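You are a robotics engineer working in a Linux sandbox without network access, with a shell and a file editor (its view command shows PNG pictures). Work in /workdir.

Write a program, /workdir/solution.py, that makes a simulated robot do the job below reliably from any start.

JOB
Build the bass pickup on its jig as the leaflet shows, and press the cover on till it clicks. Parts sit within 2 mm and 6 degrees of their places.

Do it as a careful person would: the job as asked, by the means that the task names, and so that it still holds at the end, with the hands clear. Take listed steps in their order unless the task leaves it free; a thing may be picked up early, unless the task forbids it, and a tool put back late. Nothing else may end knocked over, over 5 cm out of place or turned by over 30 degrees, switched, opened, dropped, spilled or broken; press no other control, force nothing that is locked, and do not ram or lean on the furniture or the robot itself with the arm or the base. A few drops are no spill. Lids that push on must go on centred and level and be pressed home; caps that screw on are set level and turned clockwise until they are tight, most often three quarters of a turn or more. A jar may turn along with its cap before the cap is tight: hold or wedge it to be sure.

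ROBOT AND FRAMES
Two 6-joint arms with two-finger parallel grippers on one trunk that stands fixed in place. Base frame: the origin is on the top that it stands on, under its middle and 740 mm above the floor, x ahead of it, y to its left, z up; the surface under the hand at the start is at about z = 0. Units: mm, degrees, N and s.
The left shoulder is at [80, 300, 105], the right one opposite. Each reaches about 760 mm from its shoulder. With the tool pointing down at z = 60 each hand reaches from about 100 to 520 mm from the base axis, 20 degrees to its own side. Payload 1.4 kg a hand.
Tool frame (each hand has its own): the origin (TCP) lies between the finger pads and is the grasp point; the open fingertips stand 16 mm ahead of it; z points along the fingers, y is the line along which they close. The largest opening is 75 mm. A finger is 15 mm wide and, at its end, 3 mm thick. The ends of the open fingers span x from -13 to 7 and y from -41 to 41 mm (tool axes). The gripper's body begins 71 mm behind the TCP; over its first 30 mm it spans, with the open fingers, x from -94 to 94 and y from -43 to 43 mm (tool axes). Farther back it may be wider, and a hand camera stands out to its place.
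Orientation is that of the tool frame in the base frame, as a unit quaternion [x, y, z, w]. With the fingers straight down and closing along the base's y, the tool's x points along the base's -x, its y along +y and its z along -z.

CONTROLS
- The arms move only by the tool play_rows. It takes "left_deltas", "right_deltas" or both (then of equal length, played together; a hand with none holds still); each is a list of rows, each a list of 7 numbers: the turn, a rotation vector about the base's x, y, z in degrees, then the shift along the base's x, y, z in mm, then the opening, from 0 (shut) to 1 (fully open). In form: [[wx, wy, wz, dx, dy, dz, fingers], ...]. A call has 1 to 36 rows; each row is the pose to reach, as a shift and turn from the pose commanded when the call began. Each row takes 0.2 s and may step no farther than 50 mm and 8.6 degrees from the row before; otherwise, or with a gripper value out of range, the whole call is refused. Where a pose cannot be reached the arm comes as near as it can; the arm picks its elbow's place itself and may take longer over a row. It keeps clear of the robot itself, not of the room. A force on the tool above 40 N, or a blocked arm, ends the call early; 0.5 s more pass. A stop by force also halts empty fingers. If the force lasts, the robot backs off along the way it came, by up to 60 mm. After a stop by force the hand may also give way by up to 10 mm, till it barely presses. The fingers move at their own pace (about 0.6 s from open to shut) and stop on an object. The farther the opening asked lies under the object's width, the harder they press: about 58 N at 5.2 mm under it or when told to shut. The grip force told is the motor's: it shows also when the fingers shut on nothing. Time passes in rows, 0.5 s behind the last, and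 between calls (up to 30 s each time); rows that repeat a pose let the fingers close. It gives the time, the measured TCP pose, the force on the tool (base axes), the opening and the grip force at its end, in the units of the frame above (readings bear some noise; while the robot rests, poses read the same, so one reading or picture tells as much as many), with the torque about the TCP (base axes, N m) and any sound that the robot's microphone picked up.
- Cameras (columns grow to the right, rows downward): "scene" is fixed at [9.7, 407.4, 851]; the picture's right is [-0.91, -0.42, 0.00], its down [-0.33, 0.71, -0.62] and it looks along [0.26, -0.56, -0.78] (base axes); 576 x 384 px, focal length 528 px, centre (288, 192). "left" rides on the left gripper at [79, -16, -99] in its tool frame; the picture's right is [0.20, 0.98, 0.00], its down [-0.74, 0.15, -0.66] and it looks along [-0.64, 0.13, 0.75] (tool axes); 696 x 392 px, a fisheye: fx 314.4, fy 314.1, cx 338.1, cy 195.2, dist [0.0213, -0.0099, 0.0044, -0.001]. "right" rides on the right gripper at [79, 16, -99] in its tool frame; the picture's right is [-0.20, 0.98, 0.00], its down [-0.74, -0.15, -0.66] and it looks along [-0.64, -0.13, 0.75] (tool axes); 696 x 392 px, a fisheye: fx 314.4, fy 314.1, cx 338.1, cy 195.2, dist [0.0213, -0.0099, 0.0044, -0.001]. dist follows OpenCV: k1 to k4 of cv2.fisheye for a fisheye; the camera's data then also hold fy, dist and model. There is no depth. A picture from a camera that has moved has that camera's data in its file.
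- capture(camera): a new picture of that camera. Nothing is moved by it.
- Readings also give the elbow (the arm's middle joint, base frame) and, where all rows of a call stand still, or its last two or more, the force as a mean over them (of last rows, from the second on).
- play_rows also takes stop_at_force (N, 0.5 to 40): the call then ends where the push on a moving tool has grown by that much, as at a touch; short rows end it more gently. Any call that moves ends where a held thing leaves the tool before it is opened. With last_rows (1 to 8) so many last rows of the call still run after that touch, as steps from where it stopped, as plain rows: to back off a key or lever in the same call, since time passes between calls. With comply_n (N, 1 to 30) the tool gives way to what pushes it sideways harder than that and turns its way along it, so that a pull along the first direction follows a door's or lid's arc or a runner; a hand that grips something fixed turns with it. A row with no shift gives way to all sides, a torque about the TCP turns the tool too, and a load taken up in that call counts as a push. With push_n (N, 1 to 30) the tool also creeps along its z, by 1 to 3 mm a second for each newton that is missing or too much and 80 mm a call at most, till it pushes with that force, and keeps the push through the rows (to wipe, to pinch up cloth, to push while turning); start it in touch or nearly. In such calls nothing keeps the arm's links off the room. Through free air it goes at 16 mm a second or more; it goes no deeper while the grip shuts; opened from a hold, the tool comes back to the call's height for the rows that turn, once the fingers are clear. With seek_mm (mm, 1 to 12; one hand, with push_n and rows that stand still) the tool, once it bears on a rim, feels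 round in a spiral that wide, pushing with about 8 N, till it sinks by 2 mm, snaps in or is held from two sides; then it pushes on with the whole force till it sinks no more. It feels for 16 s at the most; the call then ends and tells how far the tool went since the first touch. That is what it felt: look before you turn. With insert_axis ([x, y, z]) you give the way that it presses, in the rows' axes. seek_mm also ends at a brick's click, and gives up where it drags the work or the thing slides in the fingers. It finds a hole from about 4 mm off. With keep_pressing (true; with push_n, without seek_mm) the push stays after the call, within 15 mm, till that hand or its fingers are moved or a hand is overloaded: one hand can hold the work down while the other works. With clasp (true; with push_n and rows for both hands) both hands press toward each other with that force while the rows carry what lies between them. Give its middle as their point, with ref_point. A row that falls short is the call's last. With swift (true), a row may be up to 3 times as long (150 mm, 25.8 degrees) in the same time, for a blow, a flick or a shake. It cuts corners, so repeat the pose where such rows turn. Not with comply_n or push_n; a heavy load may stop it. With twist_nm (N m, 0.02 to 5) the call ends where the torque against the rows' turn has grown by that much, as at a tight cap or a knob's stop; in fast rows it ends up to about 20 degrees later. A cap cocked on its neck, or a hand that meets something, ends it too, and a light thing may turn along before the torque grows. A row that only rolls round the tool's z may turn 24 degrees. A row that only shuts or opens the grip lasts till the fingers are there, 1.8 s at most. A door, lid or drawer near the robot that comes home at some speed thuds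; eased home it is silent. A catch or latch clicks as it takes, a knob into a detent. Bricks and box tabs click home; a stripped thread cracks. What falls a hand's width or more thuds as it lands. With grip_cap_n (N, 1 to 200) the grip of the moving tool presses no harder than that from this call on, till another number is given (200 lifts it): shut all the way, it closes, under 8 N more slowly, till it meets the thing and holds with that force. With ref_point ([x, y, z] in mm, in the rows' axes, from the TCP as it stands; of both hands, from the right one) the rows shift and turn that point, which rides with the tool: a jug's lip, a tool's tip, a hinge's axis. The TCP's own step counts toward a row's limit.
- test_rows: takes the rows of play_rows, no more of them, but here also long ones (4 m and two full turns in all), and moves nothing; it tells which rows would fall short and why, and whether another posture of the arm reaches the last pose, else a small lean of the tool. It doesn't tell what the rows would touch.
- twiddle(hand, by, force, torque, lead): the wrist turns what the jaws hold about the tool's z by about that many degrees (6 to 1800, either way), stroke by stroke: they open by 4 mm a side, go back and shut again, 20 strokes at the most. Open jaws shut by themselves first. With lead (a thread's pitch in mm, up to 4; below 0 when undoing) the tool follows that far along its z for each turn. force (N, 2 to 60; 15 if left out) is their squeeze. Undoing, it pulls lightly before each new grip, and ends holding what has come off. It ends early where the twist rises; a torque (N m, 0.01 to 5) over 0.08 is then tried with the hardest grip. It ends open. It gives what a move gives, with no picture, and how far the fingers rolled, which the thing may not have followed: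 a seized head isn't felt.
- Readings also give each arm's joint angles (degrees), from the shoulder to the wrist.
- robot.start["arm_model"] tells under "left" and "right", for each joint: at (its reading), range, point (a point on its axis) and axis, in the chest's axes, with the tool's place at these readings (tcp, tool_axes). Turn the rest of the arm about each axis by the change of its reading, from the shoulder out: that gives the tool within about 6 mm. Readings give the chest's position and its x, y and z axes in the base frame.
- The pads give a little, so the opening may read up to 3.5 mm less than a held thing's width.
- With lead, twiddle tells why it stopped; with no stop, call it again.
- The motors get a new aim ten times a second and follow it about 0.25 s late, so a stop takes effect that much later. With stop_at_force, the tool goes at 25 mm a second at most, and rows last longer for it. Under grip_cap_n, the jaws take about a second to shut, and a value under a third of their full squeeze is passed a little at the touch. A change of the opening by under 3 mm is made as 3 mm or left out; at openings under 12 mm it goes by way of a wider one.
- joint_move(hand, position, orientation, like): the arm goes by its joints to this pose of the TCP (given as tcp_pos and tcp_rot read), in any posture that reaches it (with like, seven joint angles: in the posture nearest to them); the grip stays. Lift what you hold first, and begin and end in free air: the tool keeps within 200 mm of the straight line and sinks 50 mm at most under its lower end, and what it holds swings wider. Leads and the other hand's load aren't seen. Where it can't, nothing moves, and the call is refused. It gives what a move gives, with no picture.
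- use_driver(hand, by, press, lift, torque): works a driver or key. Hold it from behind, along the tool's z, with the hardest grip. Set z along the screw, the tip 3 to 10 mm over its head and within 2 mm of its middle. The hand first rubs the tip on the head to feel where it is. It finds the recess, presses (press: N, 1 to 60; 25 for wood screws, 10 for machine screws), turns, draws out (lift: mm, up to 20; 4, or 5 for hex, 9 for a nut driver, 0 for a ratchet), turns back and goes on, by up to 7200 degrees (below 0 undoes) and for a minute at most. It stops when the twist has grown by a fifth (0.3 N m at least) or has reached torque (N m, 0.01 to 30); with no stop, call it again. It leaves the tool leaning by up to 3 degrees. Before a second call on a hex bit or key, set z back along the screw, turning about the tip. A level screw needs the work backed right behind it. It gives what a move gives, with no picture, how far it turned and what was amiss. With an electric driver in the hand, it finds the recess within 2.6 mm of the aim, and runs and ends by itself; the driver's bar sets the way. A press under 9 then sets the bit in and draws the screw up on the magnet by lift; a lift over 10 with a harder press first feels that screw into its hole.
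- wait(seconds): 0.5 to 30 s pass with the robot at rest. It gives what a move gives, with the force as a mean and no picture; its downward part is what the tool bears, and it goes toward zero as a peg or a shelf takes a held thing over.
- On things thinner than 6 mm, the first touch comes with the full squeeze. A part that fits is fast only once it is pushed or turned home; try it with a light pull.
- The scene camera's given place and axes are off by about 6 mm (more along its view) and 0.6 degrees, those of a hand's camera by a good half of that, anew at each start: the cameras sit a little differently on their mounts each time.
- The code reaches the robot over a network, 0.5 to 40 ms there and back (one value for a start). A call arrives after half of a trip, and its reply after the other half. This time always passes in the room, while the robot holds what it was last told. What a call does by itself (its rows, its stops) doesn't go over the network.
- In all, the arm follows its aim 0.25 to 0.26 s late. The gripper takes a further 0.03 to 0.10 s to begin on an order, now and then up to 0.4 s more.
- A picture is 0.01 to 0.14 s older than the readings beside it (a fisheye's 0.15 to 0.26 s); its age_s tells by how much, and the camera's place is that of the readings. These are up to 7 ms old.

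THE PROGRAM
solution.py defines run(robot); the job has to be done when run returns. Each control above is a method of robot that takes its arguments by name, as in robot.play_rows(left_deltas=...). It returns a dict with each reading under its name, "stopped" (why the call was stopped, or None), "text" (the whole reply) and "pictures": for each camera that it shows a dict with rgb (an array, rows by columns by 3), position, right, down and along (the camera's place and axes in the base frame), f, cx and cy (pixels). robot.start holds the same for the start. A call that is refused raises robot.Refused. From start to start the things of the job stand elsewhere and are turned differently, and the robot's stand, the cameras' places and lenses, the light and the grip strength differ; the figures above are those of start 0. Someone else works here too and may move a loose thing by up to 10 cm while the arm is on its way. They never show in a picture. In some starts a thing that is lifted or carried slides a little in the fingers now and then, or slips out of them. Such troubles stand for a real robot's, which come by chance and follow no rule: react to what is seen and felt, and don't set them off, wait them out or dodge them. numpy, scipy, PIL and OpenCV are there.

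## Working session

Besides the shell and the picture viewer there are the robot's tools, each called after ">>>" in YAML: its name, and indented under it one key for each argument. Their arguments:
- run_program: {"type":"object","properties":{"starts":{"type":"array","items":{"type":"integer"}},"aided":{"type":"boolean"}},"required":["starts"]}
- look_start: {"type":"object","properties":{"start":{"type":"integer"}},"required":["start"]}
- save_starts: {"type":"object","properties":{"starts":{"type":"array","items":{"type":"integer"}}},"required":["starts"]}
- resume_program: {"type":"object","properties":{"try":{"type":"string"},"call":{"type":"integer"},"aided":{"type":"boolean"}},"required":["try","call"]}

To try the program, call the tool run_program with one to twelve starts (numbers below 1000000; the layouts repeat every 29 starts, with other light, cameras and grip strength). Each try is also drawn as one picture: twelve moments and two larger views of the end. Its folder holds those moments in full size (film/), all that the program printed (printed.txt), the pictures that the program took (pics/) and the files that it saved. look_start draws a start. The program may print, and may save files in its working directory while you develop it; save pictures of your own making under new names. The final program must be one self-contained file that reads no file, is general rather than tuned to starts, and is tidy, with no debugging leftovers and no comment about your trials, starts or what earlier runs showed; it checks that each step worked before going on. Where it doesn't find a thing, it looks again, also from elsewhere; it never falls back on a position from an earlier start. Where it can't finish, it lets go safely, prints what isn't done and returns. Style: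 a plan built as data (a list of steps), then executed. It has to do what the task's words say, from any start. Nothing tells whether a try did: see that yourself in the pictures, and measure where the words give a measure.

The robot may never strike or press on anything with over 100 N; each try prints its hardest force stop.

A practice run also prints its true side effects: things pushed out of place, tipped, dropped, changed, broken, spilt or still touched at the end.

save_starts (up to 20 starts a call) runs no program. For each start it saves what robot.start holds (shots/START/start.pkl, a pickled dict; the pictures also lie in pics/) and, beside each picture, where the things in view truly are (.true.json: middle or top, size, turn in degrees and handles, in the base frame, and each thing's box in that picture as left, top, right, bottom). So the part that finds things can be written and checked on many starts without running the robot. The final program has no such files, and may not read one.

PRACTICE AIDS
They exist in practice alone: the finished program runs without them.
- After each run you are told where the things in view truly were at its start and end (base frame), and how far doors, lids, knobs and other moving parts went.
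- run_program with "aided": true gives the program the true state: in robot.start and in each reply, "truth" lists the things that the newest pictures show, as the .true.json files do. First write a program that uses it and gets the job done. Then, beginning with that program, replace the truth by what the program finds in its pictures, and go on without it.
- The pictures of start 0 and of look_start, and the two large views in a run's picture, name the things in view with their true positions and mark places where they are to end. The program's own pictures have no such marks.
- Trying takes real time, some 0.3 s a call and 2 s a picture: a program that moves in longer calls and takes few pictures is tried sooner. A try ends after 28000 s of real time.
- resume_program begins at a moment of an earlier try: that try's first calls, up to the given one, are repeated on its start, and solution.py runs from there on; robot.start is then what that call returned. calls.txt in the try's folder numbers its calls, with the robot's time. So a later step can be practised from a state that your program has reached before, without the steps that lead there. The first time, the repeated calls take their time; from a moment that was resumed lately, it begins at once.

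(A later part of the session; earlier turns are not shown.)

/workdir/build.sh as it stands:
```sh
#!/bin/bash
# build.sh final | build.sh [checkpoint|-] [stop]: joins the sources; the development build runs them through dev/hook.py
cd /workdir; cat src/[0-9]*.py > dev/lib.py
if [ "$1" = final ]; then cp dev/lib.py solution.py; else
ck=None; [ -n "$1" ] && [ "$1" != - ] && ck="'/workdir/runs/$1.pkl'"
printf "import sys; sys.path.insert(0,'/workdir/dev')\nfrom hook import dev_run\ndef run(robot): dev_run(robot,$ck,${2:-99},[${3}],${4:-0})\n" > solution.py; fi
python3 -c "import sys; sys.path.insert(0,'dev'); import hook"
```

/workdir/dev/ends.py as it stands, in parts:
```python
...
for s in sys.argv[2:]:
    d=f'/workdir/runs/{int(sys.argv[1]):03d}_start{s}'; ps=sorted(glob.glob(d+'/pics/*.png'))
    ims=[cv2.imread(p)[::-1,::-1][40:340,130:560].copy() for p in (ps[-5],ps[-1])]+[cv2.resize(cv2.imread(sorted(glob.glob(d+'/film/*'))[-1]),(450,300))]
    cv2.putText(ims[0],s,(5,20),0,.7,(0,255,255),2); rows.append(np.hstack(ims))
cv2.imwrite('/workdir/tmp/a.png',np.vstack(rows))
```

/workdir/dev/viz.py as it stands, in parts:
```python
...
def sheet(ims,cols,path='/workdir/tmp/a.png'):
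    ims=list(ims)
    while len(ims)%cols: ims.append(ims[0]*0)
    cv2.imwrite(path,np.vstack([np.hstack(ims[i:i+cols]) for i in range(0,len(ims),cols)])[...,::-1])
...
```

>>> run_program:
  starts: [163,164,165,166,167,168,169,170,171]

```text
start 163: the program ran to its end; ended at 822 s after 704 calls; force stops 0; side effects: none; picture: runs/037_start163/film.png
truly, at the start (base frame, mm): brass base plate middle [247.0, 212.0, 19.0], turned 120.0 degrees; alnico bar middle [336.0, 141.0, 8.0], turned -98.0 degrees; wound coil middle [126.0, -139.0, 6.0], turned -75.0 degrees; wound coil middle [386.0, -222.0, 6.0], turned 33.0 degrees; pole piece middle [162.0, -31.0, 11.0], turned -46.0 degrees; pole piece middle [374.0, -299.0, 11.0], turned -176.0 degrees; pole piece middle [166.0, -335.0, 11.0], turned 22.0 degrees; pole piece middle [400.0, 55.0, 11.0], turned 167.0 degrees; pole piece middle [257.0, -71.0, 11.0], turned 105.0 degrees; pickup cover middle [424.0, -1.0, 11.0], turned -174.0 degrees; knurled post nut middle [398.0, -385.0, 5.0], turned 90.0 degrees; knurled post nut middle [458.0, -385.0, 5.0], turned 90.0 degrees; brass saddle middle [318.0, -385.0, 8.0], turned -79.0 degrees; bridge bar middle [438.0, -445.0, 5.0], turned -90.0 degrees; brass saddle middle [258.0, -385.0, 8.0], turned -99.0 degrees; brass saddle middle [318.0, -445.0, 8.0], turned -94.0 degrees
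truly, at the end (base frame, mm): brass base plate middle [328.0, -50.0, 29.0], turned 90.0 degrees; alnico bar middle [327.0, -50.0, 26.0], turned -90.0 degrees; wound coil middle [343.0, -50.0, 35.0], turned -90.0 degrees; wound coil middle [313.0, -50.0, 35.0], turned 90.0 degrees; pole piece middle [343.0, -60.0, 34.0], turned -78.0 degrees; pole piece middle [342.0, -41.0, 34.0], turned -143.0 degrees; pole piece middle [313.0, -60.0, 34.0], turned 34.0 degrees; pole piece middle [343.0, -79.0, 34.0], turned 50.0 degrees; pole piece middle [313.0, -79.0, 34.0], turned 82.0 degrees; pole piece middle [313.0, -41.0, 34.0], turned -173.0 degrees; pole piece middle [313.0, -22.0, 34.0], turned 145.0 degrees; pickup cover middle [328.0, -50.0, 33.0], turned -91.0 degrees; brass saddle middle [258.0, -445.0, 8.0], turned -84.0 degrees; brass saddle middle [258.0, -385.0, 8.0], turned -99.0 degrees; brass saddle middle [318.0, -445.0, 8.0], turned -94.0 degrees; brass saddle middle [318.0, -385.0, 8.0], turned -79.0 degrees
Trying again: the bar isn't where it was.
The pickup is built and its cover has clicked.

start 164: the program ran to its end; ended at 692 s after 605 calls; force stops 0; side effects: none; picture: runs/037_start164/film.png
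truly, at the start (base frame, mm): brass base plate middle [170.0, 179.0, 9.0], turned -1.0 degrees; alnico bar middle [358.0, 235.0, 18.0], turned -90.0 degrees; wound coil middle [176.0, -113.0, 6.0], turned -105.0 degrees; wound coil middle [203.0, 103.0, 6.0], turned 28.0 degrees; pole piece middle [301.0, 24.0, 20.0], turned -101.0 degrees; pole piece middle [321.0, -182.0, 11.0], turned 130.0 degrees; pole piece middle [412.0, 30.0, 11.0], turned 51.0 degrees; pole piece middle [500.0, -206.0, 11.0], turned 85.0 degrees; pole piece middle [396.0, -143.0, 11.0], turned 167.0 degrees; pole piece middle [279.0, -250.0, 11.0], turned 1.0 degrees; pickup cover middle [421.0, -64.0, 11.0], turned 59.0 degrees; knurled post nut middle [398.0, -285.0, 5.0], turned 90.0 degrees; knurled post nut middle [458.0, -285.0, 5.0], turned 90.0 degrees; bridge bar middle [438.0, -345.0, 5.0], turned -90.0 degrees; brass saddle middle [318.0, -285.0, 8.0], turned -79.0 degrees; brass saddle middle [318.0, -345.0, 8.0], turned -94.0 degrees
truly, at the end (base frame, mm): brass base plate middle [328.0, 50.0, 29.0], turned -90.0 degrees; alnico bar middle [329.0, 51.0, 26.0], turned -90.0 degrees; wound coil middle [343.0, 50.0, 35.0], turned -90.0 degrees; wound coil middle [313.0, 50.0, 35.0], turned -90.0 degrees; pole piece middle [313.0, 78.0, 34.0], turned -96.0 degrees; pole piece middle [313.0, 40.0, 34.0], turned 15.0 degrees; pole piece middle [343.0, 40.0, 34.0], turned -78.0 degrees; pole piece middle [313.0, 59.0, 34.0], turned 34.0 degrees; pole piece middle [313.0, 21.0, 34.0], turned -60.0 degrees; pole piece middle [343.0, 21.0, 34.0], turned -99.0 degrees; pole piece middle [343.0, 79.0, 34.0], turned 146.0 degrees; pickup cover middle [328.0, 50.0, 33.0], turned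 90.0 degrees; brass saddle middle [258.0, -345.0, 8.0], turned -84.0 degrees; brass saddle middle [318.0, -345.0, 8.0], turned -94.0 degrees; brass saddle middle [258.0, -285.0, 8.0], turned -99.0 degrees; brass saddle middle [318.0, -285.0, 8.0], turned -79.0 degrees
The pickup is built and its cover has clicked.

start 165: the program ran to its end; ended at 735 s after 699 calls; force stops 0; side effects: none; picture: runs/037_start165/film.png
truly, at the start (base frame, mm): brass base plate middle [245.0, 461.0, 26.0], turned -82.0 degrees; alnico bar middle [308.0, 435.0, 18.0], turned -90.0 degrees; wound coil middle [461.0, 287.0, 6.0], turned -75.0 degrees; wound coil middle [377.0, 14.0, 6.0], turned -32.0 degrees; pole piece middle [371.0, 350.0, 11.0], turned 130.0 degrees; pole piece middle [275.0, 150.0, 11.0], turned 148.0 degrees; pole piece middle [198.0, 357.0, 11.0], turned 109.0 degrees; pole piece middle [125.0, 122.0, 11.0], turned -80.0 degrees; pole piece middle [160.0, 305.0, 11.0], turned 37.0 degrees; pole piece middle [75.0, 61.0, 11.0], turned -5.0 degrees; pole piece middle [266.0, 321.0, 20.0], turned -144.0 degrees; pole piece middle [121.0, 203.0, 11.0], turned -29.0 degrees; pickup cover middle [358.0, 151.0, 11.0], turned 43.0 degrees; red bass body middle [333.0, -424.0, 32.0], turned -90.0 degrees; bridge leaflet middle [592.0, -280.0, 133.0], turned -90.0 degrees; bridge bar middle [388.0, -145.0, 5.0], turned -90.0 degrees
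truly, at the end (base frame, mm): brass base plate middle [278.0, 250.0, 29.0], turned -90.0 degrees; wound coil middle [263.0, 250.0, 35.0], turned -90.0 degrees; wound coil middle [293.0, 250.0, 35.0], turned -90.0 degrees; pole piece middle [293.0, 222.0, 34.0], turned 111.0 degrees; pole piece middle [263.0, 222.0, 34.0], turned 170.0 degrees; pole piece middle [263.0, 279.0, 34.0], turned 33.0 degrees; pole piece middle [293.0, 260.0, 34.0], turned -17.0 degrees; pole piece middle [263.0, 241.0, 34.0], turned -50.0 degrees; pole piece middle [293.0, 279.0, 34.0], turned 33.0 degrees; pole piece middle [263.0, 260.0, 34.0], turned -170.0 degrees; pole piece middle [293.0, 241.0, 34.0], turned -37.0 degrees; pickup cover middle [278.0, 250.0, 33.0], turned -90.0 degrees; red bass body middle [333.0, -424.0, 32.0], turned -90.0 degrees; bridge bar middle [388.0, -145.0, 5.0], turned -90.0 degrees; brass saddle middle [208.0, -85.0, 8.0], turned -99.0 degrees; brass saddle middle [268.0, -85.0, 8.0], turned -79.0 degrees
Trying again: the fingers don't get round the pole piece.
The pickup is built and its cover has clicked.

start 166: the program ran to its end; ended at 684 s after 576 calls; force stops 0; side effects: none; picture: runs/037_start166/film.png
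truly, at the start (base frame, mm): brass base plate middle [426.0, 413.0, 9.0], turned -121.0 degrees; alnico bar middle [358.0, 435.0, 18.0], turned -90.0 degrees; wound coil middle [489.0, 218.0, 6.0], turned -121.0 degrees; wound coil middle [382.0, 27.0, 6.0], turned 49.0 degrees; pole piece middle [260.0, -53.0, 11.0], turned 49.0 degrees; pole piece middle [238.0, 314.0, 11.0], turned 115.0 degrees; pole piece middle [309.0, 180.0, 20.0], turned -47.0 degrees; pole piece middle [248.0, 187.0, 11.0], turned -106.0 degrees; pole piece middle [392.0, 152.0, 11.0], turned 41.0 degrees; pickup cover middle [400.0, 273.0, 11.0], turned -92.0 degrees; red bass body middle [383.0, -424.0, 32.0], turned -90.0 degrees; bridge bar middle [438.0, -145.0, 5.0], turned -90.0 degrees; brass saddle middle [318.0, -145.0, 8.0], turned -94.0 degrees; brass saddle middle [258.0, -145.0, 8.0], turned -84.0 degrees; bridge leaflet middle [642.0, -280.0, 133.0], turned -90.0 degrees; knurled post nut middle [398.0, -85.0, 5.0], turned 90.0 degrees
truly, at the end (base frame, mm): brass base plate middle [328.0, 250.0, 29.0], turned 90.0 degrees; wound coil middle [343.0, 250.0, 35.0], turned -90.0 degrees; wound coil middle [313.0, 250.0, 35.0], turned -90.0 degrees; pole piece middle [313.0, 221.0, 34.0], turned -7.0 degrees; pole piece middle [313.0, 241.0, 34.0], turned 101.0 degrees; pole piece middle [313.0, 260.0, 34.0], turned 160.0 degrees; pole piece middle [343.0, 260.0, 34.0], turned 101.0 degrees; pole piece middle [343.0, 279.0, 34.0], turned -23.0 degrees; pole piece middle [343.0, 241.0, 34.0], turned -85.0 degrees; pole piece middle [343.0, 222.0, 34.0], turned 56.0 degrees; pole piece middle [313.0, 279.0, 34.0], turned -137.0 degrees; pickup cover middle [328.0,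 250.0, 33.0], turned -90.0 degrees; red bass body middle [383.0, -424.0, 32.0], turned -90.0 degrees; brass saddle middle [258.0, -145.0, 8.0], turned -84.0 degrees; brass saddle middle [318.0, -145.0, 8.0], turned -94.0 degrees; brass saddle middle [258.0, -85.0, 8.0], turned -99.0 degrees
The pickup is built and its cover has clicked.

start 167: the program ran to its end; ended at 910 s after 753 calls; force stops 0; side effects: none; picture: runs/037_start167/film.png
truly, at the start (base frame, mm): brass base plate middle [173.0, 26.0, 9.0], turned -176.0 degrees; alnico bar middle [337.0, 249.0, 8.0], turned -101.0 degrees; wound coil middle [359.0, -125.0, 6.0], turned 108.0 degrees; wound coil middle [462.0, 13.0, 6.0], turned -173.0 degrees; pole piece middle [267.0, 70.0, 11.0], turned -105.0 degrees; pole piece middle [283.0, -243.0, 11.0], turned 54.0 degrees; pole piece middle [124.0, -138.0, 11.0], turned -164.0 degrees; pole piece middle [239.0, 151.0, 11.0], turned 60.0 degrees; pole piece middle [245.0, 113.0, 11.0], turned -25.0 degrees; pole piece middle [515.0, -159.0, 11.0], turned 24.0 degrees; pole piece middle [427.0, -60.0, 11.0], turned 164.0 degrees; pole piece middle [362.0, 38.0, 20.0], turned -175.0 degrees; pickup cover middle [456.0, 138.0, 11.0], turned -112.0 degrees; knurled post nut middle [398.0, -285.0, 5.0], turned 90.0 degrees; knurled post nut middle [458.0, -285.0, 5.0], turned 90.0 degrees; bridge bar middle [438.0, -345.0, 5.0], turned -90.0 degrees
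truly, at the end (base frame, mm): brass base plate middle [328.0, 50.0, 29.0], turned 90.0 degrees; wound coil middle [313.0, 50.0, 35.0], turned 90.0 degrees; wound coil middle [343.0, 50.0, 35.0], turned 90.0 degrees; pole piece middle [343.0, 78.0, 34.0], turned -101.0 degrees; pole piece middle [313.0, 59.0, 34.0], turned 169.0 degrees; pole piece middle [313.0, 21.0, 34.0], turned 169.0 degrees; pole piece middle [343.0, 21.0, 34.0], turned 60.0 degrees; pole piece middle [343.0, 59.0, 34.0], turned -16.0 degrees; pole piece middle [313.0, 40.0, 34.0], turned 38.0 degrees; pole piece middle [343.0, 40.0, 34.0], turned 179.0 degrees; pole piece middle [313.0, 78.0, 34.0], turned 177.0 degrees; pickup cover middle [328.0, 50.0, 33.0], turned -90.0 degrees; brass saddle middle [258.0, -345.0, 8.0], turned -84.0 degrees; brass saddle middle [318.0, -345.0, 8.0], turned -94.0 degrees; brass saddle middle [258.0, -285.0, 8.0], turned -99.0 degrees; brass saddle middle [318.0, -285.0, 8.0], turned -79.0 degrees
Trying again: no hand gets at the pole piece.
Trying again: the pole piece isn't where it was.
The pickup is built and its cover has clicked.

start 168: the program ran to its end; ended at 631 s after 546 calls; force stops 0; side effects: none; picture: runs/037_start168/film.png
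truly, at the start (base frame, mm): brass base plate middle [274.0, 329.0, 16.0], turned -120.0 degrees; alnico bar middle [358.0, 435.0, 18.0], turned -90.0 degrees; wound coil middle [205.0, 171.0, 6.0], turned -97.0 degrees; wound coil middle [469.0, 119.0, 6.0], turned -9.0 degrees; pole piece middle [460.0, 193.0, 11.0], turned -157.0 degrees; pole piece middle [255.0, 219.0, 11.0], turned -130.0 degrees; pole piece middle [263.0, 170.0, 11.0], turned 8.0 degrees; pole piece middle [385.0, 105.0, 11.0], turned 52.0 degrees; pole piece middle [411.0, 24.0, 11.0], turned 47.0 degrees; pickup cover middle [426.0, 275.0, 11.0], turned 107.0 degrees; red bass body middle [383.0, -424.0, 32.0], turned -90.0 degrees; bridge bar middle [438.0, -145.0, 5.0], turned -90.0 degrees; brass saddle middle [318.0, -145.0, 8.0], turned -94.0 degrees; brass saddle middle [258.0, -145.0, 8.0], turned -84.0 degrees; bridge leaflet middle [642.0, -280.0, 133.0], turned -90.0 degrees; knurled post nut middle [398.0, -85.0, 5.0], turned 90.0 degrees
truly, at the end (base frame, mm): brass base plate middle [328.0, 250.0, 29.0], turned 90.0 degrees; wound coil middle [344.0, 250.0, 35.0], turned -90.0 degrees; wound coil middle [313.0, 250.0, 35.0], turned -90.0 degrees; pole piece middle [343.0, 260.0, 34.0], turned 146.0 degrees; pole piece middle [313.0, 241.0, 34.0], turned 102.0 degrees; pole piece middle [343.0, 222.0, 34.0], turned -118.0 degrees; pole piece middle [343.0, 241.0, 34.0], turned 31.0 degrees; pole piece middle [313.0, 278.0, 34.0], turned 150.0 degrees; pole piece middle [313.0, 259.0, 34.0], turned 12.0 degrees; pole piece middle [344.0, 279.0, 34.0], turned 98.0 degrees; pole piece middle [313.0, 222.0, 34.0], turned -37.0 degrees; pickup cover middle [328.0, 250.0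, 33.0], turned 90.0 degrees; red bass body middle [383.0, -424.0, 32.0], turned -90.0 degrees; brass saddle middle [258.0, -145.0, 8.0], turned -84.0 degrees; brass saddle middle [318.0, -145.0, 8.0], turned -94.0 degrees; brass saddle middle [258.0, -85.0, 8.0], turned -99.0 degrees
The pickup is built and its cover has clicked.

start 169: the program ran to its end; ended at 732 s after 644 calls; force stops 0; side effects: none; picture: runs/037_start169/film.png
truly, at the start (base frame, mm): brass base plate middle [274.0, 224.0, 12.0], turned 146.0 degrees; alnico bar middle [358.0, 135.0, 18.0], turned -90.0 degrees; wound coil middle [426.0, -215.0, 6.0], turned 178.0 degrees; wound coil middle [459.0, -10.0, 6.0], turned -126.0 degrees; pole piece middle [304.0, 22.0, 20.0], turned -90.0 degrees; pole piece middle [335.0, -162.0, 11.0], turned -179.0 degrees; pole piece middle [308.0, -347.0, 11.0], turned 104.0 degrees; pole piece middle [356.0, -95.0, 20.0], turned 61.0 degrees; pole piece middle [401.0, -131.0, 11.0], turned 64.0 degrees; pole piece middle [401.0, 38.0, 11.0], turned -146.0 degrees; pole piece middle [162.0, -99.0, 11.0], turned 18.0 degrees; pole piece middle [412.0, -283.0, 11.0], turned 9.0 degrees; pickup cover middle [163.0, 10.0, 11.0], turned -33.0 degrees; knurled post nut middle [398.0, -385.0, 5.0], turned 90.0 degrees; knurled post nut middle [458.0, -385.0, 5.0], turned 90.0 degrees; brass saddle middle [318.0, -385.0, 8.0], turned -79.0 degrees
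truly, at the end (base frame, mm): brass base plate middle [328.0, -50.0, 29.0], turned 90.0 degrees; alnico bar middle [328.0, -51.0, 26.0], turned -90.0 degrees; wound coil middle [343.0, -50.0, 35.0], turned -90.0 degrees; wound coil middle [313.0, -50.0, 35.0], turned -90.0 degrees; pole piece middle [313.0, -60.0, 34.0], turned -110.0 degrees; pole piece middle [343.0, -22.0, 34.0], turned -170.0 degrees; pole piece middle [313.0, -79.0, 34.0], turned 50.0 degrees; pole piece middle [313.0, -22.0, 34.0], turned 96.0 degrees; pole piece middle [313.0, -41.0, 34.0], turned 144.0 degrees; pole piece middle [343.0, -41.0, 34.0], turned 2.0 degrees; pole piece middle [342.0, -59.0, 34.0], turned 40.0 degrees; pickup cover middle [328.0, -50.0, 33.0], turned -90.0 degrees; brass saddle middle [258.0, -445.0, 8.0], turned -84.0 degrees; brass saddle middle [258.0, -385.0, 8.0], turned -99.0 degrees; brass saddle middle [318.0, -445.0, 8.0], turned -94.0 degrees; brass saddle middle [318.0, -385.0, 8.0], turned -79.0 degrees
The pickup is built and its cover has clicked.

start 170: the program ran to its end; ended at 650 s after 567 calls; force stops 0; side effects: none; picture: runs/037_start170/film.png
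truly, at the start (base frame, mm): brass base plate middle [393.0, 247.0, 20.0], turned -111.0 degrees; alnico bar middle [358.0, 390.0, 18.0], turned -91.0 degrees; wound coil middle [387.0, 286.0, 6.0], turned 166.0 degrees; wound coil middle [159.0, 202.0, 6.0], turned 78.0 degrees; pole piece middle [179.0, -50.0, 11.0], turned -179.0 degrees; pole piece middle [506.0, 33.0, 11.0], turned -74.0 degrees; pole piece middle [511.0, 307.0, 11.0], turned 148.0 degrees; pole piece middle [244.0, 230.0, 11.0], turned 56.0 degrees; pole piece middle [205.0, 30.0, 11.0], turned 165.0 degrees; pole piece middle [366.0, 86.0, 11.0], turned -35.0 degrees; pole piece middle [236.0, 163.0, 11.0], turned 69.0 degrees; pole piece middle [425.0, -33.0, 11.0], turned -27.0 degrees; pickup cover middle [329.0, 528.0, 11.0], turned -65.0 degrees; bridge bar middle [438.0, -195.0, 5.0], turned -90.0 degrees; brass saddle middle [318.0, -195.0, 8.0], turned -94.0 degrees; red bass body middle [383.0, -474.0, 32.0], turned -90.0 degrees
truly, at the end (base frame, mm): brass base plate middle [328.0, 200.0, 29.0], turned 90.0 degrees; wound coil middle [313.0, 200.0, 35.0], turned 90.0 degrees; wound coil middle [343.0, 200.0, 35.0], turned 90.0 degrees; pole piece middle [313.0, 229.0, 34.0], turned -129.0 degrees; pole piece middle [313.0, 190.0, 34.0], turned -33.0 degrees; pole piece middle [343.0, 228.0, 34.0], turned 19.0 degrees; pole piece middle [343.0, 191.0, 34.0], turned 56.0 degrees; pole piece middle [313.0, 172.0, 34.0], turned -147.0 degrees; pole piece middle [343.0, 171.0, 34.0], turned -19.0 degrees; pole piece middle [343.0, 210.0, 34.0], turned 102.0 degrees; pole piece middle [313.0, 210.0, 34.0], turned -110.0 degrees; pickup cover middle [328.0, 200.0, 33.0],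 turned -90.0 degrees; red bass body middle [383.0, -474.0, 32.0], turned -90.0 degrees; brass saddle middle [258.0, -195.0, 8.0], turned -84.0 degrees; brass saddle middle [318.0, -195.0, 8.0], turned -94.0 degrees; brass saddle middle [258.0, -135.0, 8.0], turned -99.0 degrees
The pickup is built and its cover has clicked.

start 171: the program ran to its end; ended at 636 s after 580 calls; force stops 0; side effects: none; picture: runs/037_start171/film.png
truly, at the start (base frame, mm): brass base plate middle [211.0, 54.0, 23.0], turned 113.0 degrees; alnico bar middle [330.0, 343.0, 8.0], turned -85.0 degrees; wound coil middle [195.0, -48.0, 6.0], turned -62.0 degrees; wound coil middle [219.0, 63.0, 6.0], turned -5.0 degrees; pole piece middle [401.0, 222.0, 11.0], turned 73.0 degrees; pole piece middle [414.0, 14.0, 11.0], turned -176.0 degrees; pole piece middle [237.0, 239.0, 11.0], turned -116.0 degrees; pole piece middle [146.0, 192.0, 11.0], turned -147.0 degrees; pole piece middle [251.0, -136.0, 11.0], turned -119.0 degrees; pole piece middle [401.0, 81.0, 11.0], turned -99.0 degrees; pole piece middle [427.0, -74.0, 11.0], turned 141.0 degrees; pole piece middle [197.0, 203.0, 11.0], turned -103.0 degrees; pickup cover middle [458.0, 416.0, 11.0], turned 60.0 degrees; bridge bar middle [438.0, -245.0, 5.0], turned -90.0 degrees; brass saddle middle [318.0, -245.0, 8.0], turned -94.0 degrees; knurled post nut middle [398.0, -185.0, 5.0], turned 90.0 degrees
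truly, at the end (base frame, mm): brass base plate middle [328.0, 150.0, 29.0], turned 90.0 degrees; wound coil middle [343.0, 150.0, 35.0], turned -90.0 degrees; wound coil middle [313.0, 150.0, 35.0], turned -90.0 degrees; pole piece middle [313.0, 140.0, 34.0], turned 52.0 degrees; pole piece middle [343.0, 122.0, 34.0], turned 142.0 degrees; pole piece middle [313.0, 160.0, 34.0], turned -128.0 degrees; pole piece middle [343.0, 141.0, 34.0], turned -163.0 degrees; pole piece middle [343.0, 179.0, 34.0], turned 177.0 degrees; pole piece middle [313.0, 122.0, 34.0], turned -98.0 degrees; pole piece middle [343.0, 160.0, 34.0], turned 156.0 degrees; pole piece middle [313.0, 179.0, 34.0], turned -84.0 degrees; pickup cover middle [328.0, 150.0, 33.0], turned -90.0 degrees; brass saddle middle [258.0, -245.0, 8.0], turned -84.0 degrees; red bass body middle [383.0, -524.0, 32.0], turned -90.0 degrees; brass saddle middle [318.0, -245.0, 8.0], turned -94.0 degrees; brass saddle middle [258.0, -185.0, 8.0], turned -99.0 degrees
The pickup is built and its cover has clicked.
```

```bash
cd /workdir && cat > dev/precover.py <<'E'
# precover.py RUN_start ...: a hand picture that shows the gap between the coils, and the last one, of the cover
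import sys,glob,cv2,json,numpy as np
cells=[]
for a in sys.argv[1:]:
    r,s=a.split('_'); d=f'/workdir/runs/{int(r):03d}_start{s}'; ps=sorted(glob.glob(d+'/pics/*.png'),key=lambda p:int(p.split('/')[-1].split('_')[0]))
    def score(p):
        im=cv2.blur(cv2.imread(p),(3,3))[::-1,::-1][150:392,200:500].astype(int); b,g,r=im.transpose(2,0,1)
        cream=((r>120)&(g>.85*r)&(b>.55*r)&(b<.92*r)&(g<r)).astype(np.uint8)
        between=cv2.morphologyEx(cream,cv2.MORPH_CLOSE,np.ones((35,35),np.uint8))>cream
        return (between&(b>=r)&(b>=g)&(b>35)&(b<110)).sum()
    best=max(ps[len(ps)//2:-5],key=score)
    ims=[cv2.imread(best)[::-1,::-1][132:392,170:520].copy(),cv2.imread(ps[-1])[::-1,::-1][100:360,170:520].copy()]
    cv2.putText(ims[0],s,(5,20),0,.7,(0,255,255),2); cells.append(np.hstack(ims))
if len(cells)%2: cells.append(cells[0]*0)
cv2.imwrite('/workdir/tmp/b.png',np.vstack([np.hstack(cells[i:i+2]) for i in range(0,len(cells),2)]))
E
python3 dev/precover.py 36_153 36_157 37_16{3,4,5,6,7,8,9} 37_17{0,1}
```

```text
(no output)
```

View /workdir/tmp/b.png

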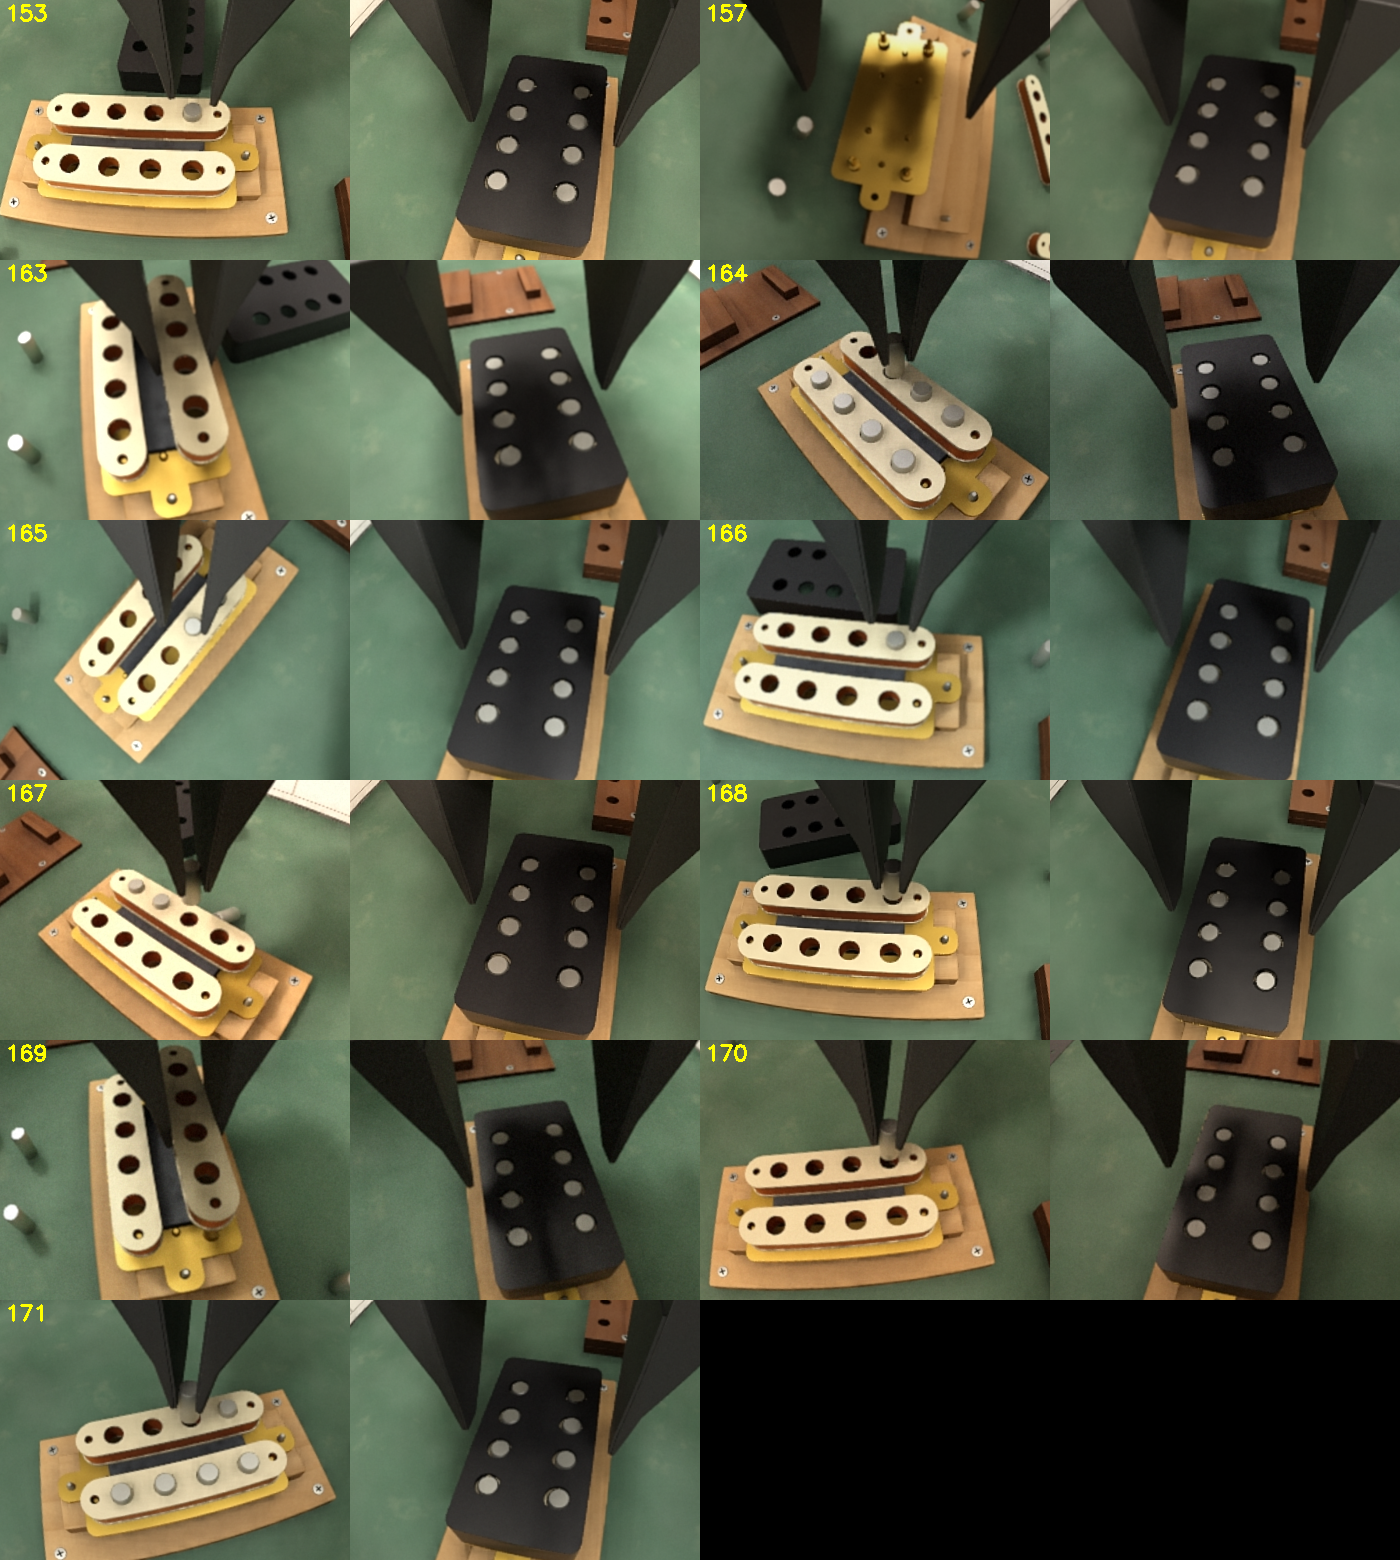

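```bash
cd /workdir && cat > dev/sheet.py <<'E'
# sheet.py RUN_start cols scale first last [step]: the program's own pictures
import sys,glob,cv2,numpy as np
r,s=sys.argv[1].split('_'); d=f'/workdir/runs/{int(r):03d}_start{s}'; cols,sc=int(sys.argv[2]),float(sys.argv[3])
ps=sorted(glob.glob(d+'/pics/*.png'),key=lambda p:int(p.split('/')[-1].split('_')[0]))
ps=[p for p in ps if 'scene' not in p][int(sys.argv[4]):int(sys.argv[5]):int(sys.argv[6]) if len(sys.argv)>6 else 1]; ims=[]
for p in ps:
    im=cv2.resize(cv2.imread(p)[::-1,::-1],None,fx=sc,fy=sc,interpolation=cv2.INTER_AREA); cv2.putText(im,p.split('/')[-1][:-4],(5,15),0,.5,(0,255,255),1); ims.append(im)
while len(ims)%cols: ims.append(ims[0]*0)
cv2.imwrite('/workdir/tmp/a.png',np.vstack([np.hstack(ims[i:i+cols]) for i in range(0,len(ims),cols)])); print(len(glob.glob(d+'/pics/*.png')))
E
python3 dev/sheet.py 37_167 4 .55 2 34
```

```text
132
```

View /workdir/tmp/a.png

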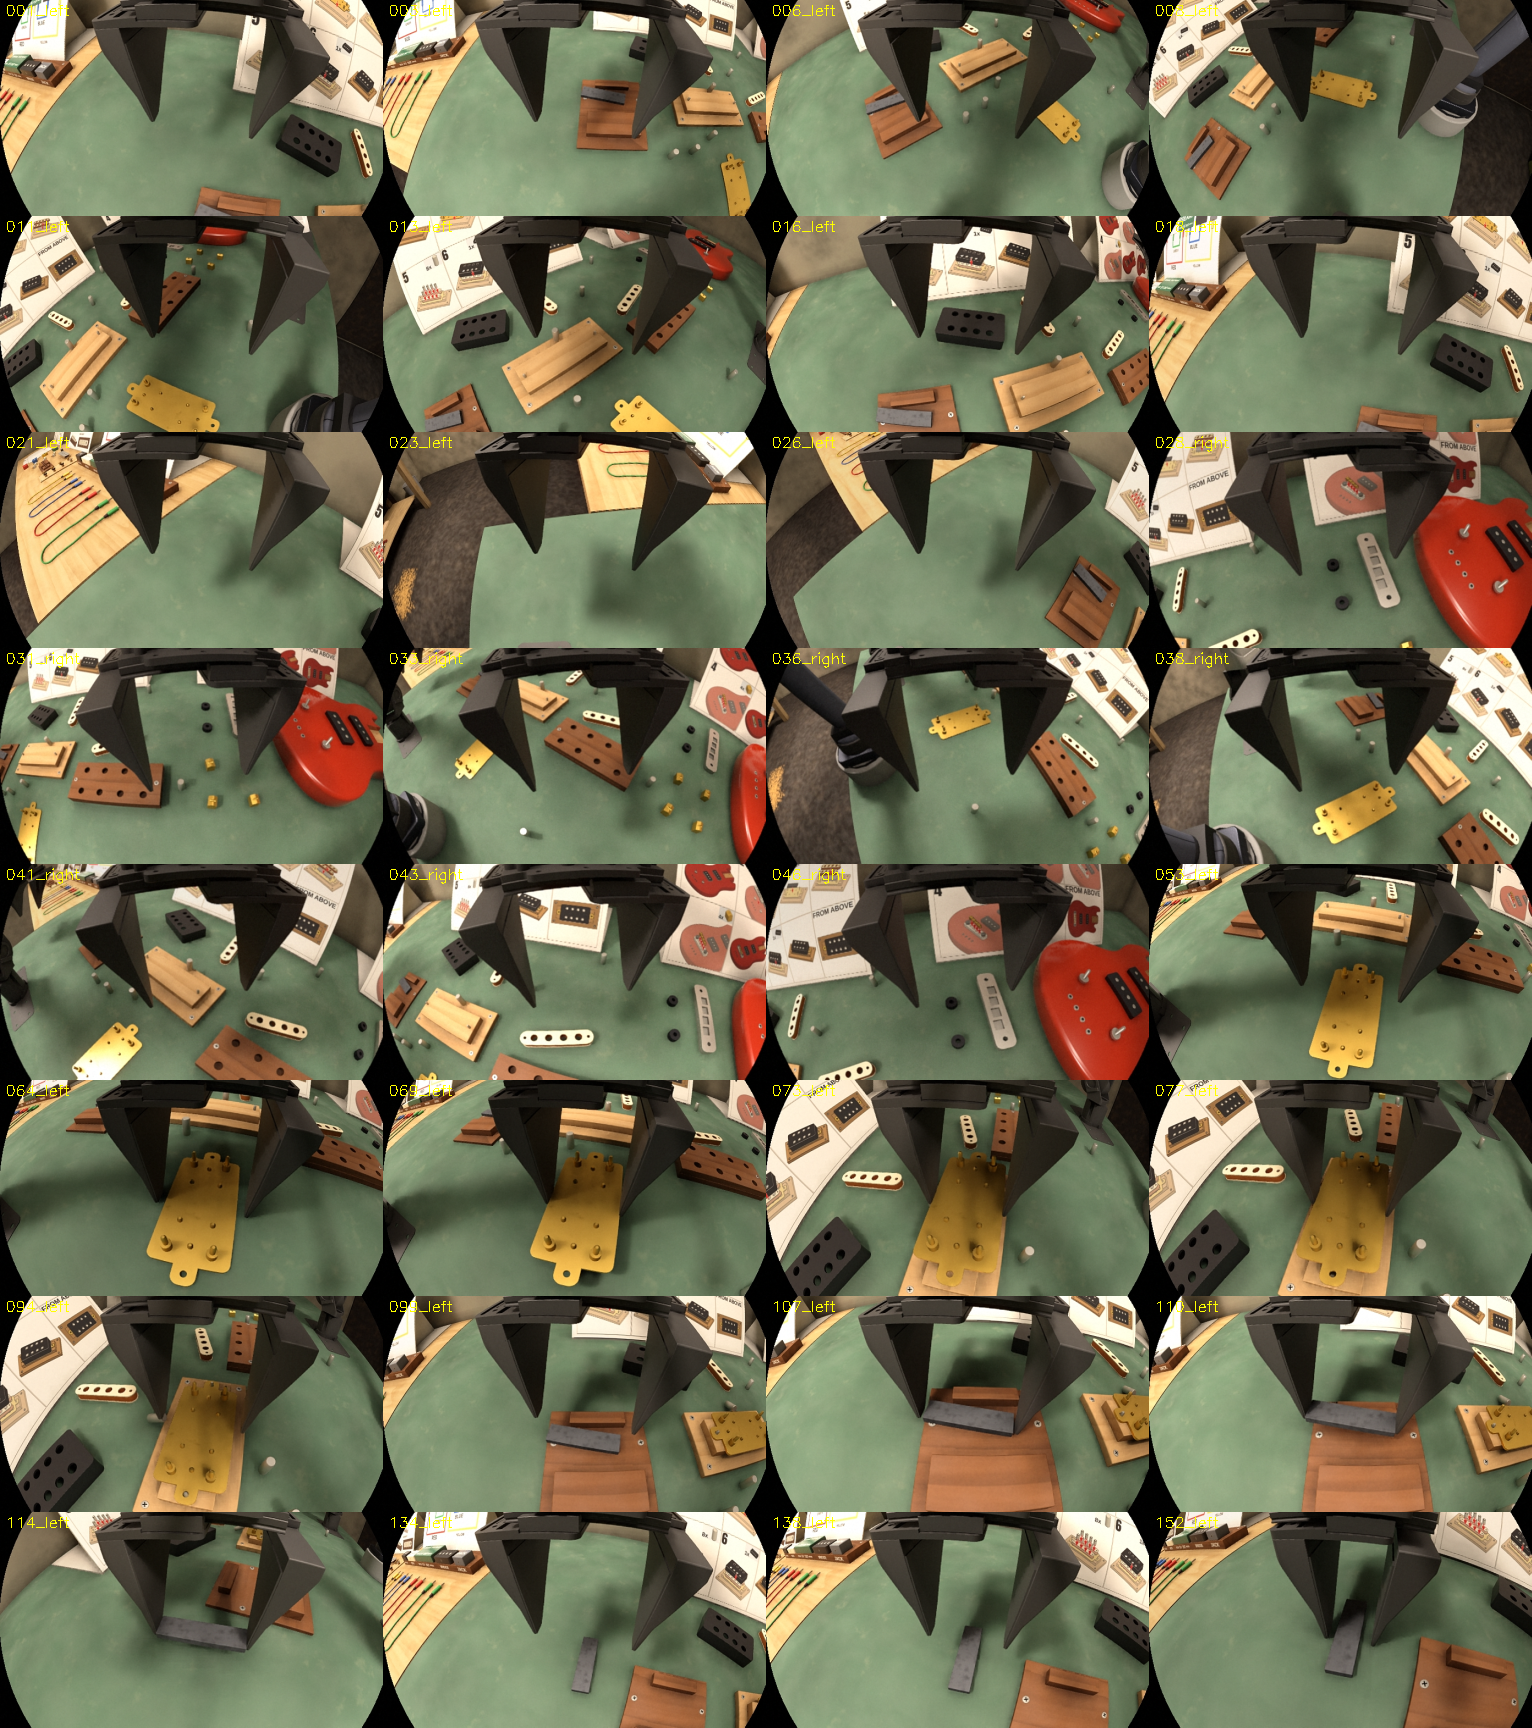

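```bash
cd /workdir && rm -rf src_037 && cp -r src src_037 && cp solution.py tmp/solution_037.py && ./build.sh - 2 && sed -n 1,75p src/30_pictures.py
```

```text
# ---------------------------------------------------------------- pictures

MAT, PINE, WALNUT, BRASS, CREAM, BLACK, SLATE, STEEL, OTHER, GLARE = range(10)
BROWN = (PINE, WALNUT, OTHER)
CUES = np.array([(.33, .33, .33), (-.33, -.33, -.33), (1, -1, 0), (0, .68, -1)])    # from LIGHT to YELLOW


class View:
    """A picture of a hand camera, in linear light and scaled so that the green mat has the colour (1, 1, 1)."""

    def __init__(self, picture):
        light = (np.asarray(picture["rgb"], np.float32) / 255) ** 2
        r, g, b = cv2.split(cv2.blur(light, (5, 5)))
        green = (g > 1.2 * r) & (g > 1.1 * b) & (g > .02)
        self.clipped = cv2.blur(light[..., 0], (3, 3)) > .93
        light /= np.median(light[green], 0) if green.mean() > .01 else np.float32([.13, .19, .12])
        self.light = light
        self.size = np.array(light.shape[1::-1])
        self.focal = np.array([picture["f"], picture["fy"]])
        self.centre = np.array([picture["cx"], picture["cy"]]) - .5
        self.dist = np.array(picture["dist"])
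        axes = np.transpose([picture["right"], picture["down"], picture["along"]])
        self.given = pose(Rotation.from_matrix(axes).as_matrix(), picture["position"])
        self.slopes = {}
        r, g, b = cv2.split(np.log(cv2.GaussianBlur(light, (0, 0), .8) + .02))
        red, blue = r - g, b - g
        self.colours = np.select(
            [(red < .17) & (np.abs(blue) < .25) & (g > -1.8), (red > .5) & (blue < -.8), red > 1.6,
             (red > 1.08) & (blue < -.15), (red > .7) & (blue < -.15), self.clipped, (g < -1.15) & (blue > .05),
             (blue > red - .08) & (blue > .25), (g > .3) & (red > .4) & (blue < red - .38), red < .7],
            [MAT, BRASS, OTHER, WALNUT, PINE, GLARE, BLACK, SLATE, CREAM, STEEL], OTHER).astype(np.uint8)

    def bend(self, angle):
        s, k = angle * angle, self.dist
        return 1 + s * (k[0] + s * (k[1] + s * (k[2] + s * k[3])))

    def pixels(self, points):
        """Pixels of points that are given in the camera's frame."""
        r = np.hypot(points[..., 0], points[..., 1]) + 1e-9
        angle = np.minimum(np.arctan2(r, points[..., 2]), 1.5)
        return points[..., :2] * (angle * self.bend(angle) / r)[..., None] * self.focal + self.centre

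    def rays(self, uv):
        m = (np.asarray(uv, float) - self.centre) / self.focal
        angle = r = np.linalg.norm(m, axis=-1, keepdims=True) + 1e-9
        for _ in range(4):
            angle = r / self.bend(angle)
        return np.concatenate([m / r * np.sin(angle), np.cos(angle)], -1)

    def inside(self, uv):
        in_lens = np.linalg.norm((uv - self.centre) / self.focal, axis=-1) < 1.06
        return in_lens & (uv > 5).all(-1) & (uv < self.size - 6).all(-1)

    def index(self, uv):
        return tuple(np.clip(uv.round(), 0, self.size - 1).astype(int).T[::-1])

    def colour_at(self, uv):
        return self.colours[self.index(uv)]

    def slope(self, blur):
        """Gradients of brightness and of redness."""
        if blur not in self.slopes:
            rgb = self.light + .03
            both = np.dstack([30 * np.log(rgb.mean(2)), 39 * np.log(rgb[..., 0] / rgb[..., 1])])
            both = cv2.GaussianBlur(both, (0, 0), blur) * np.float32(np.hypot(blur, .9) * .31)
            self.slopes[blur] = np.dstack([cv2.Sobel(both, -1, 1, 0), cv2.Sobel(both, -1, 0, 1)])
        return self.slopes[blur]

    def edges_near(self, uv, normals, kinds, reach):
        """The offset along each normal to the best edge within reach, and that edge's strength."""
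        s = np.arange(-int(2 * reach) - 5, int(2 * reach) + 6) / 2
        profile = 0
        for aside in (-.7, .7):
```

>>> run_program:
  starts: [167]
  aided: true

```text
start 167: the program ran to its end; ended at 60 s after 38 calls; force stops 0; side effects: none; picture: runs/038_start167/film.png
truly, at the start (base frame, mm): brass base plate middle [173.0, 26.0, 9.0], turned -176.0 degrees; alnico bar middle [337.0, 249.0, 8.0], turned -101.0 degrees; wound coil middle [359.0, -125.0, 6.0], turned 108.0 degrees; wound coil middle [462.0, 13.0, 6.0], turned -173.0 degrees; pole piece middle [267.0, 70.0, 11.0], turned -105.0 degrees; pole piece middle [283.0, -243.0, 11.0], turned 54.0 degrees; pole piece middle [124.0, -138.0, 11.0], turned -164.0 degrees; pole piece middle [239.0, 151.0, 11.0], turned 60.0 degrees; pole piece middle [245.0, 113.0, 11.0], turned -25.0 degrees; pole piece middle [515.0, -159.0, 11.0], turned 24.0 degrees; pole piece middle [427.0, -60.0, 11.0], turned 164.0 degrees; pole piece middle [362.0, 38.0, 20.0], turned -175.0 degrees; pickup cover middle [456.0, 138.0, 11.0], turned -112.0 degrees; knurled post nut middle [398.0, -285.0, 5.0], turned 90.0 degrees; knurled post nut middle [458.0, -285.0, 5.0], turned 90.0 degrees; bridge bar middle [438.0, -345.0, 5.0], turned -90.0 degrees
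truly, at the end (base frame, mm): brass base plate middle [173.0, 26.0, 9.0], turned -176.0 degrees; alnico bar middle [337.0, 249.0, 8.0], turned -101.0 degrees; wound coil middle [462.0, 13.0, 6.0], turned -173.0 degrees; pole piece middle [267.0, 70.0, 11.0], turned -105.0 degrees; pole piece middle [283.0, -243.0, 11.0], turned 54.0 degrees; pole piece middle [124.0, -138.0, 11.0], turned -164.0 degrees; pole piece middle [239.0, 151.0, 11.0], turned 60.0 degrees; pole piece middle [245.0, 113.0, 11.0], turned -25.0 degrees; pole piece middle [427.0, -60.0, 11.0], turned 164.0 degrees; pole piece middle [362.0, 38.0, 20.0], turned -175.0 degrees; pickup cover middle [456.0, 138.0, 11.0], turned -112.0 degrees; brass saddle middle [258.0, -345.0, 8.0], turned -84.0 degrees; brass saddle middle [318.0, -345.0, 8.0], turned -94.0 degrees; brass saddle middle [258.0, -285.0, 8.0], turned -99.0 degrees; brass saddle middle [318.0, -285.0, 8.0], turned -79.0 degrees; red bass body middle [383.0, -624.0, 32.0], turned -90.0 degrees
38 The pickup is built and its cover has clicked.
```

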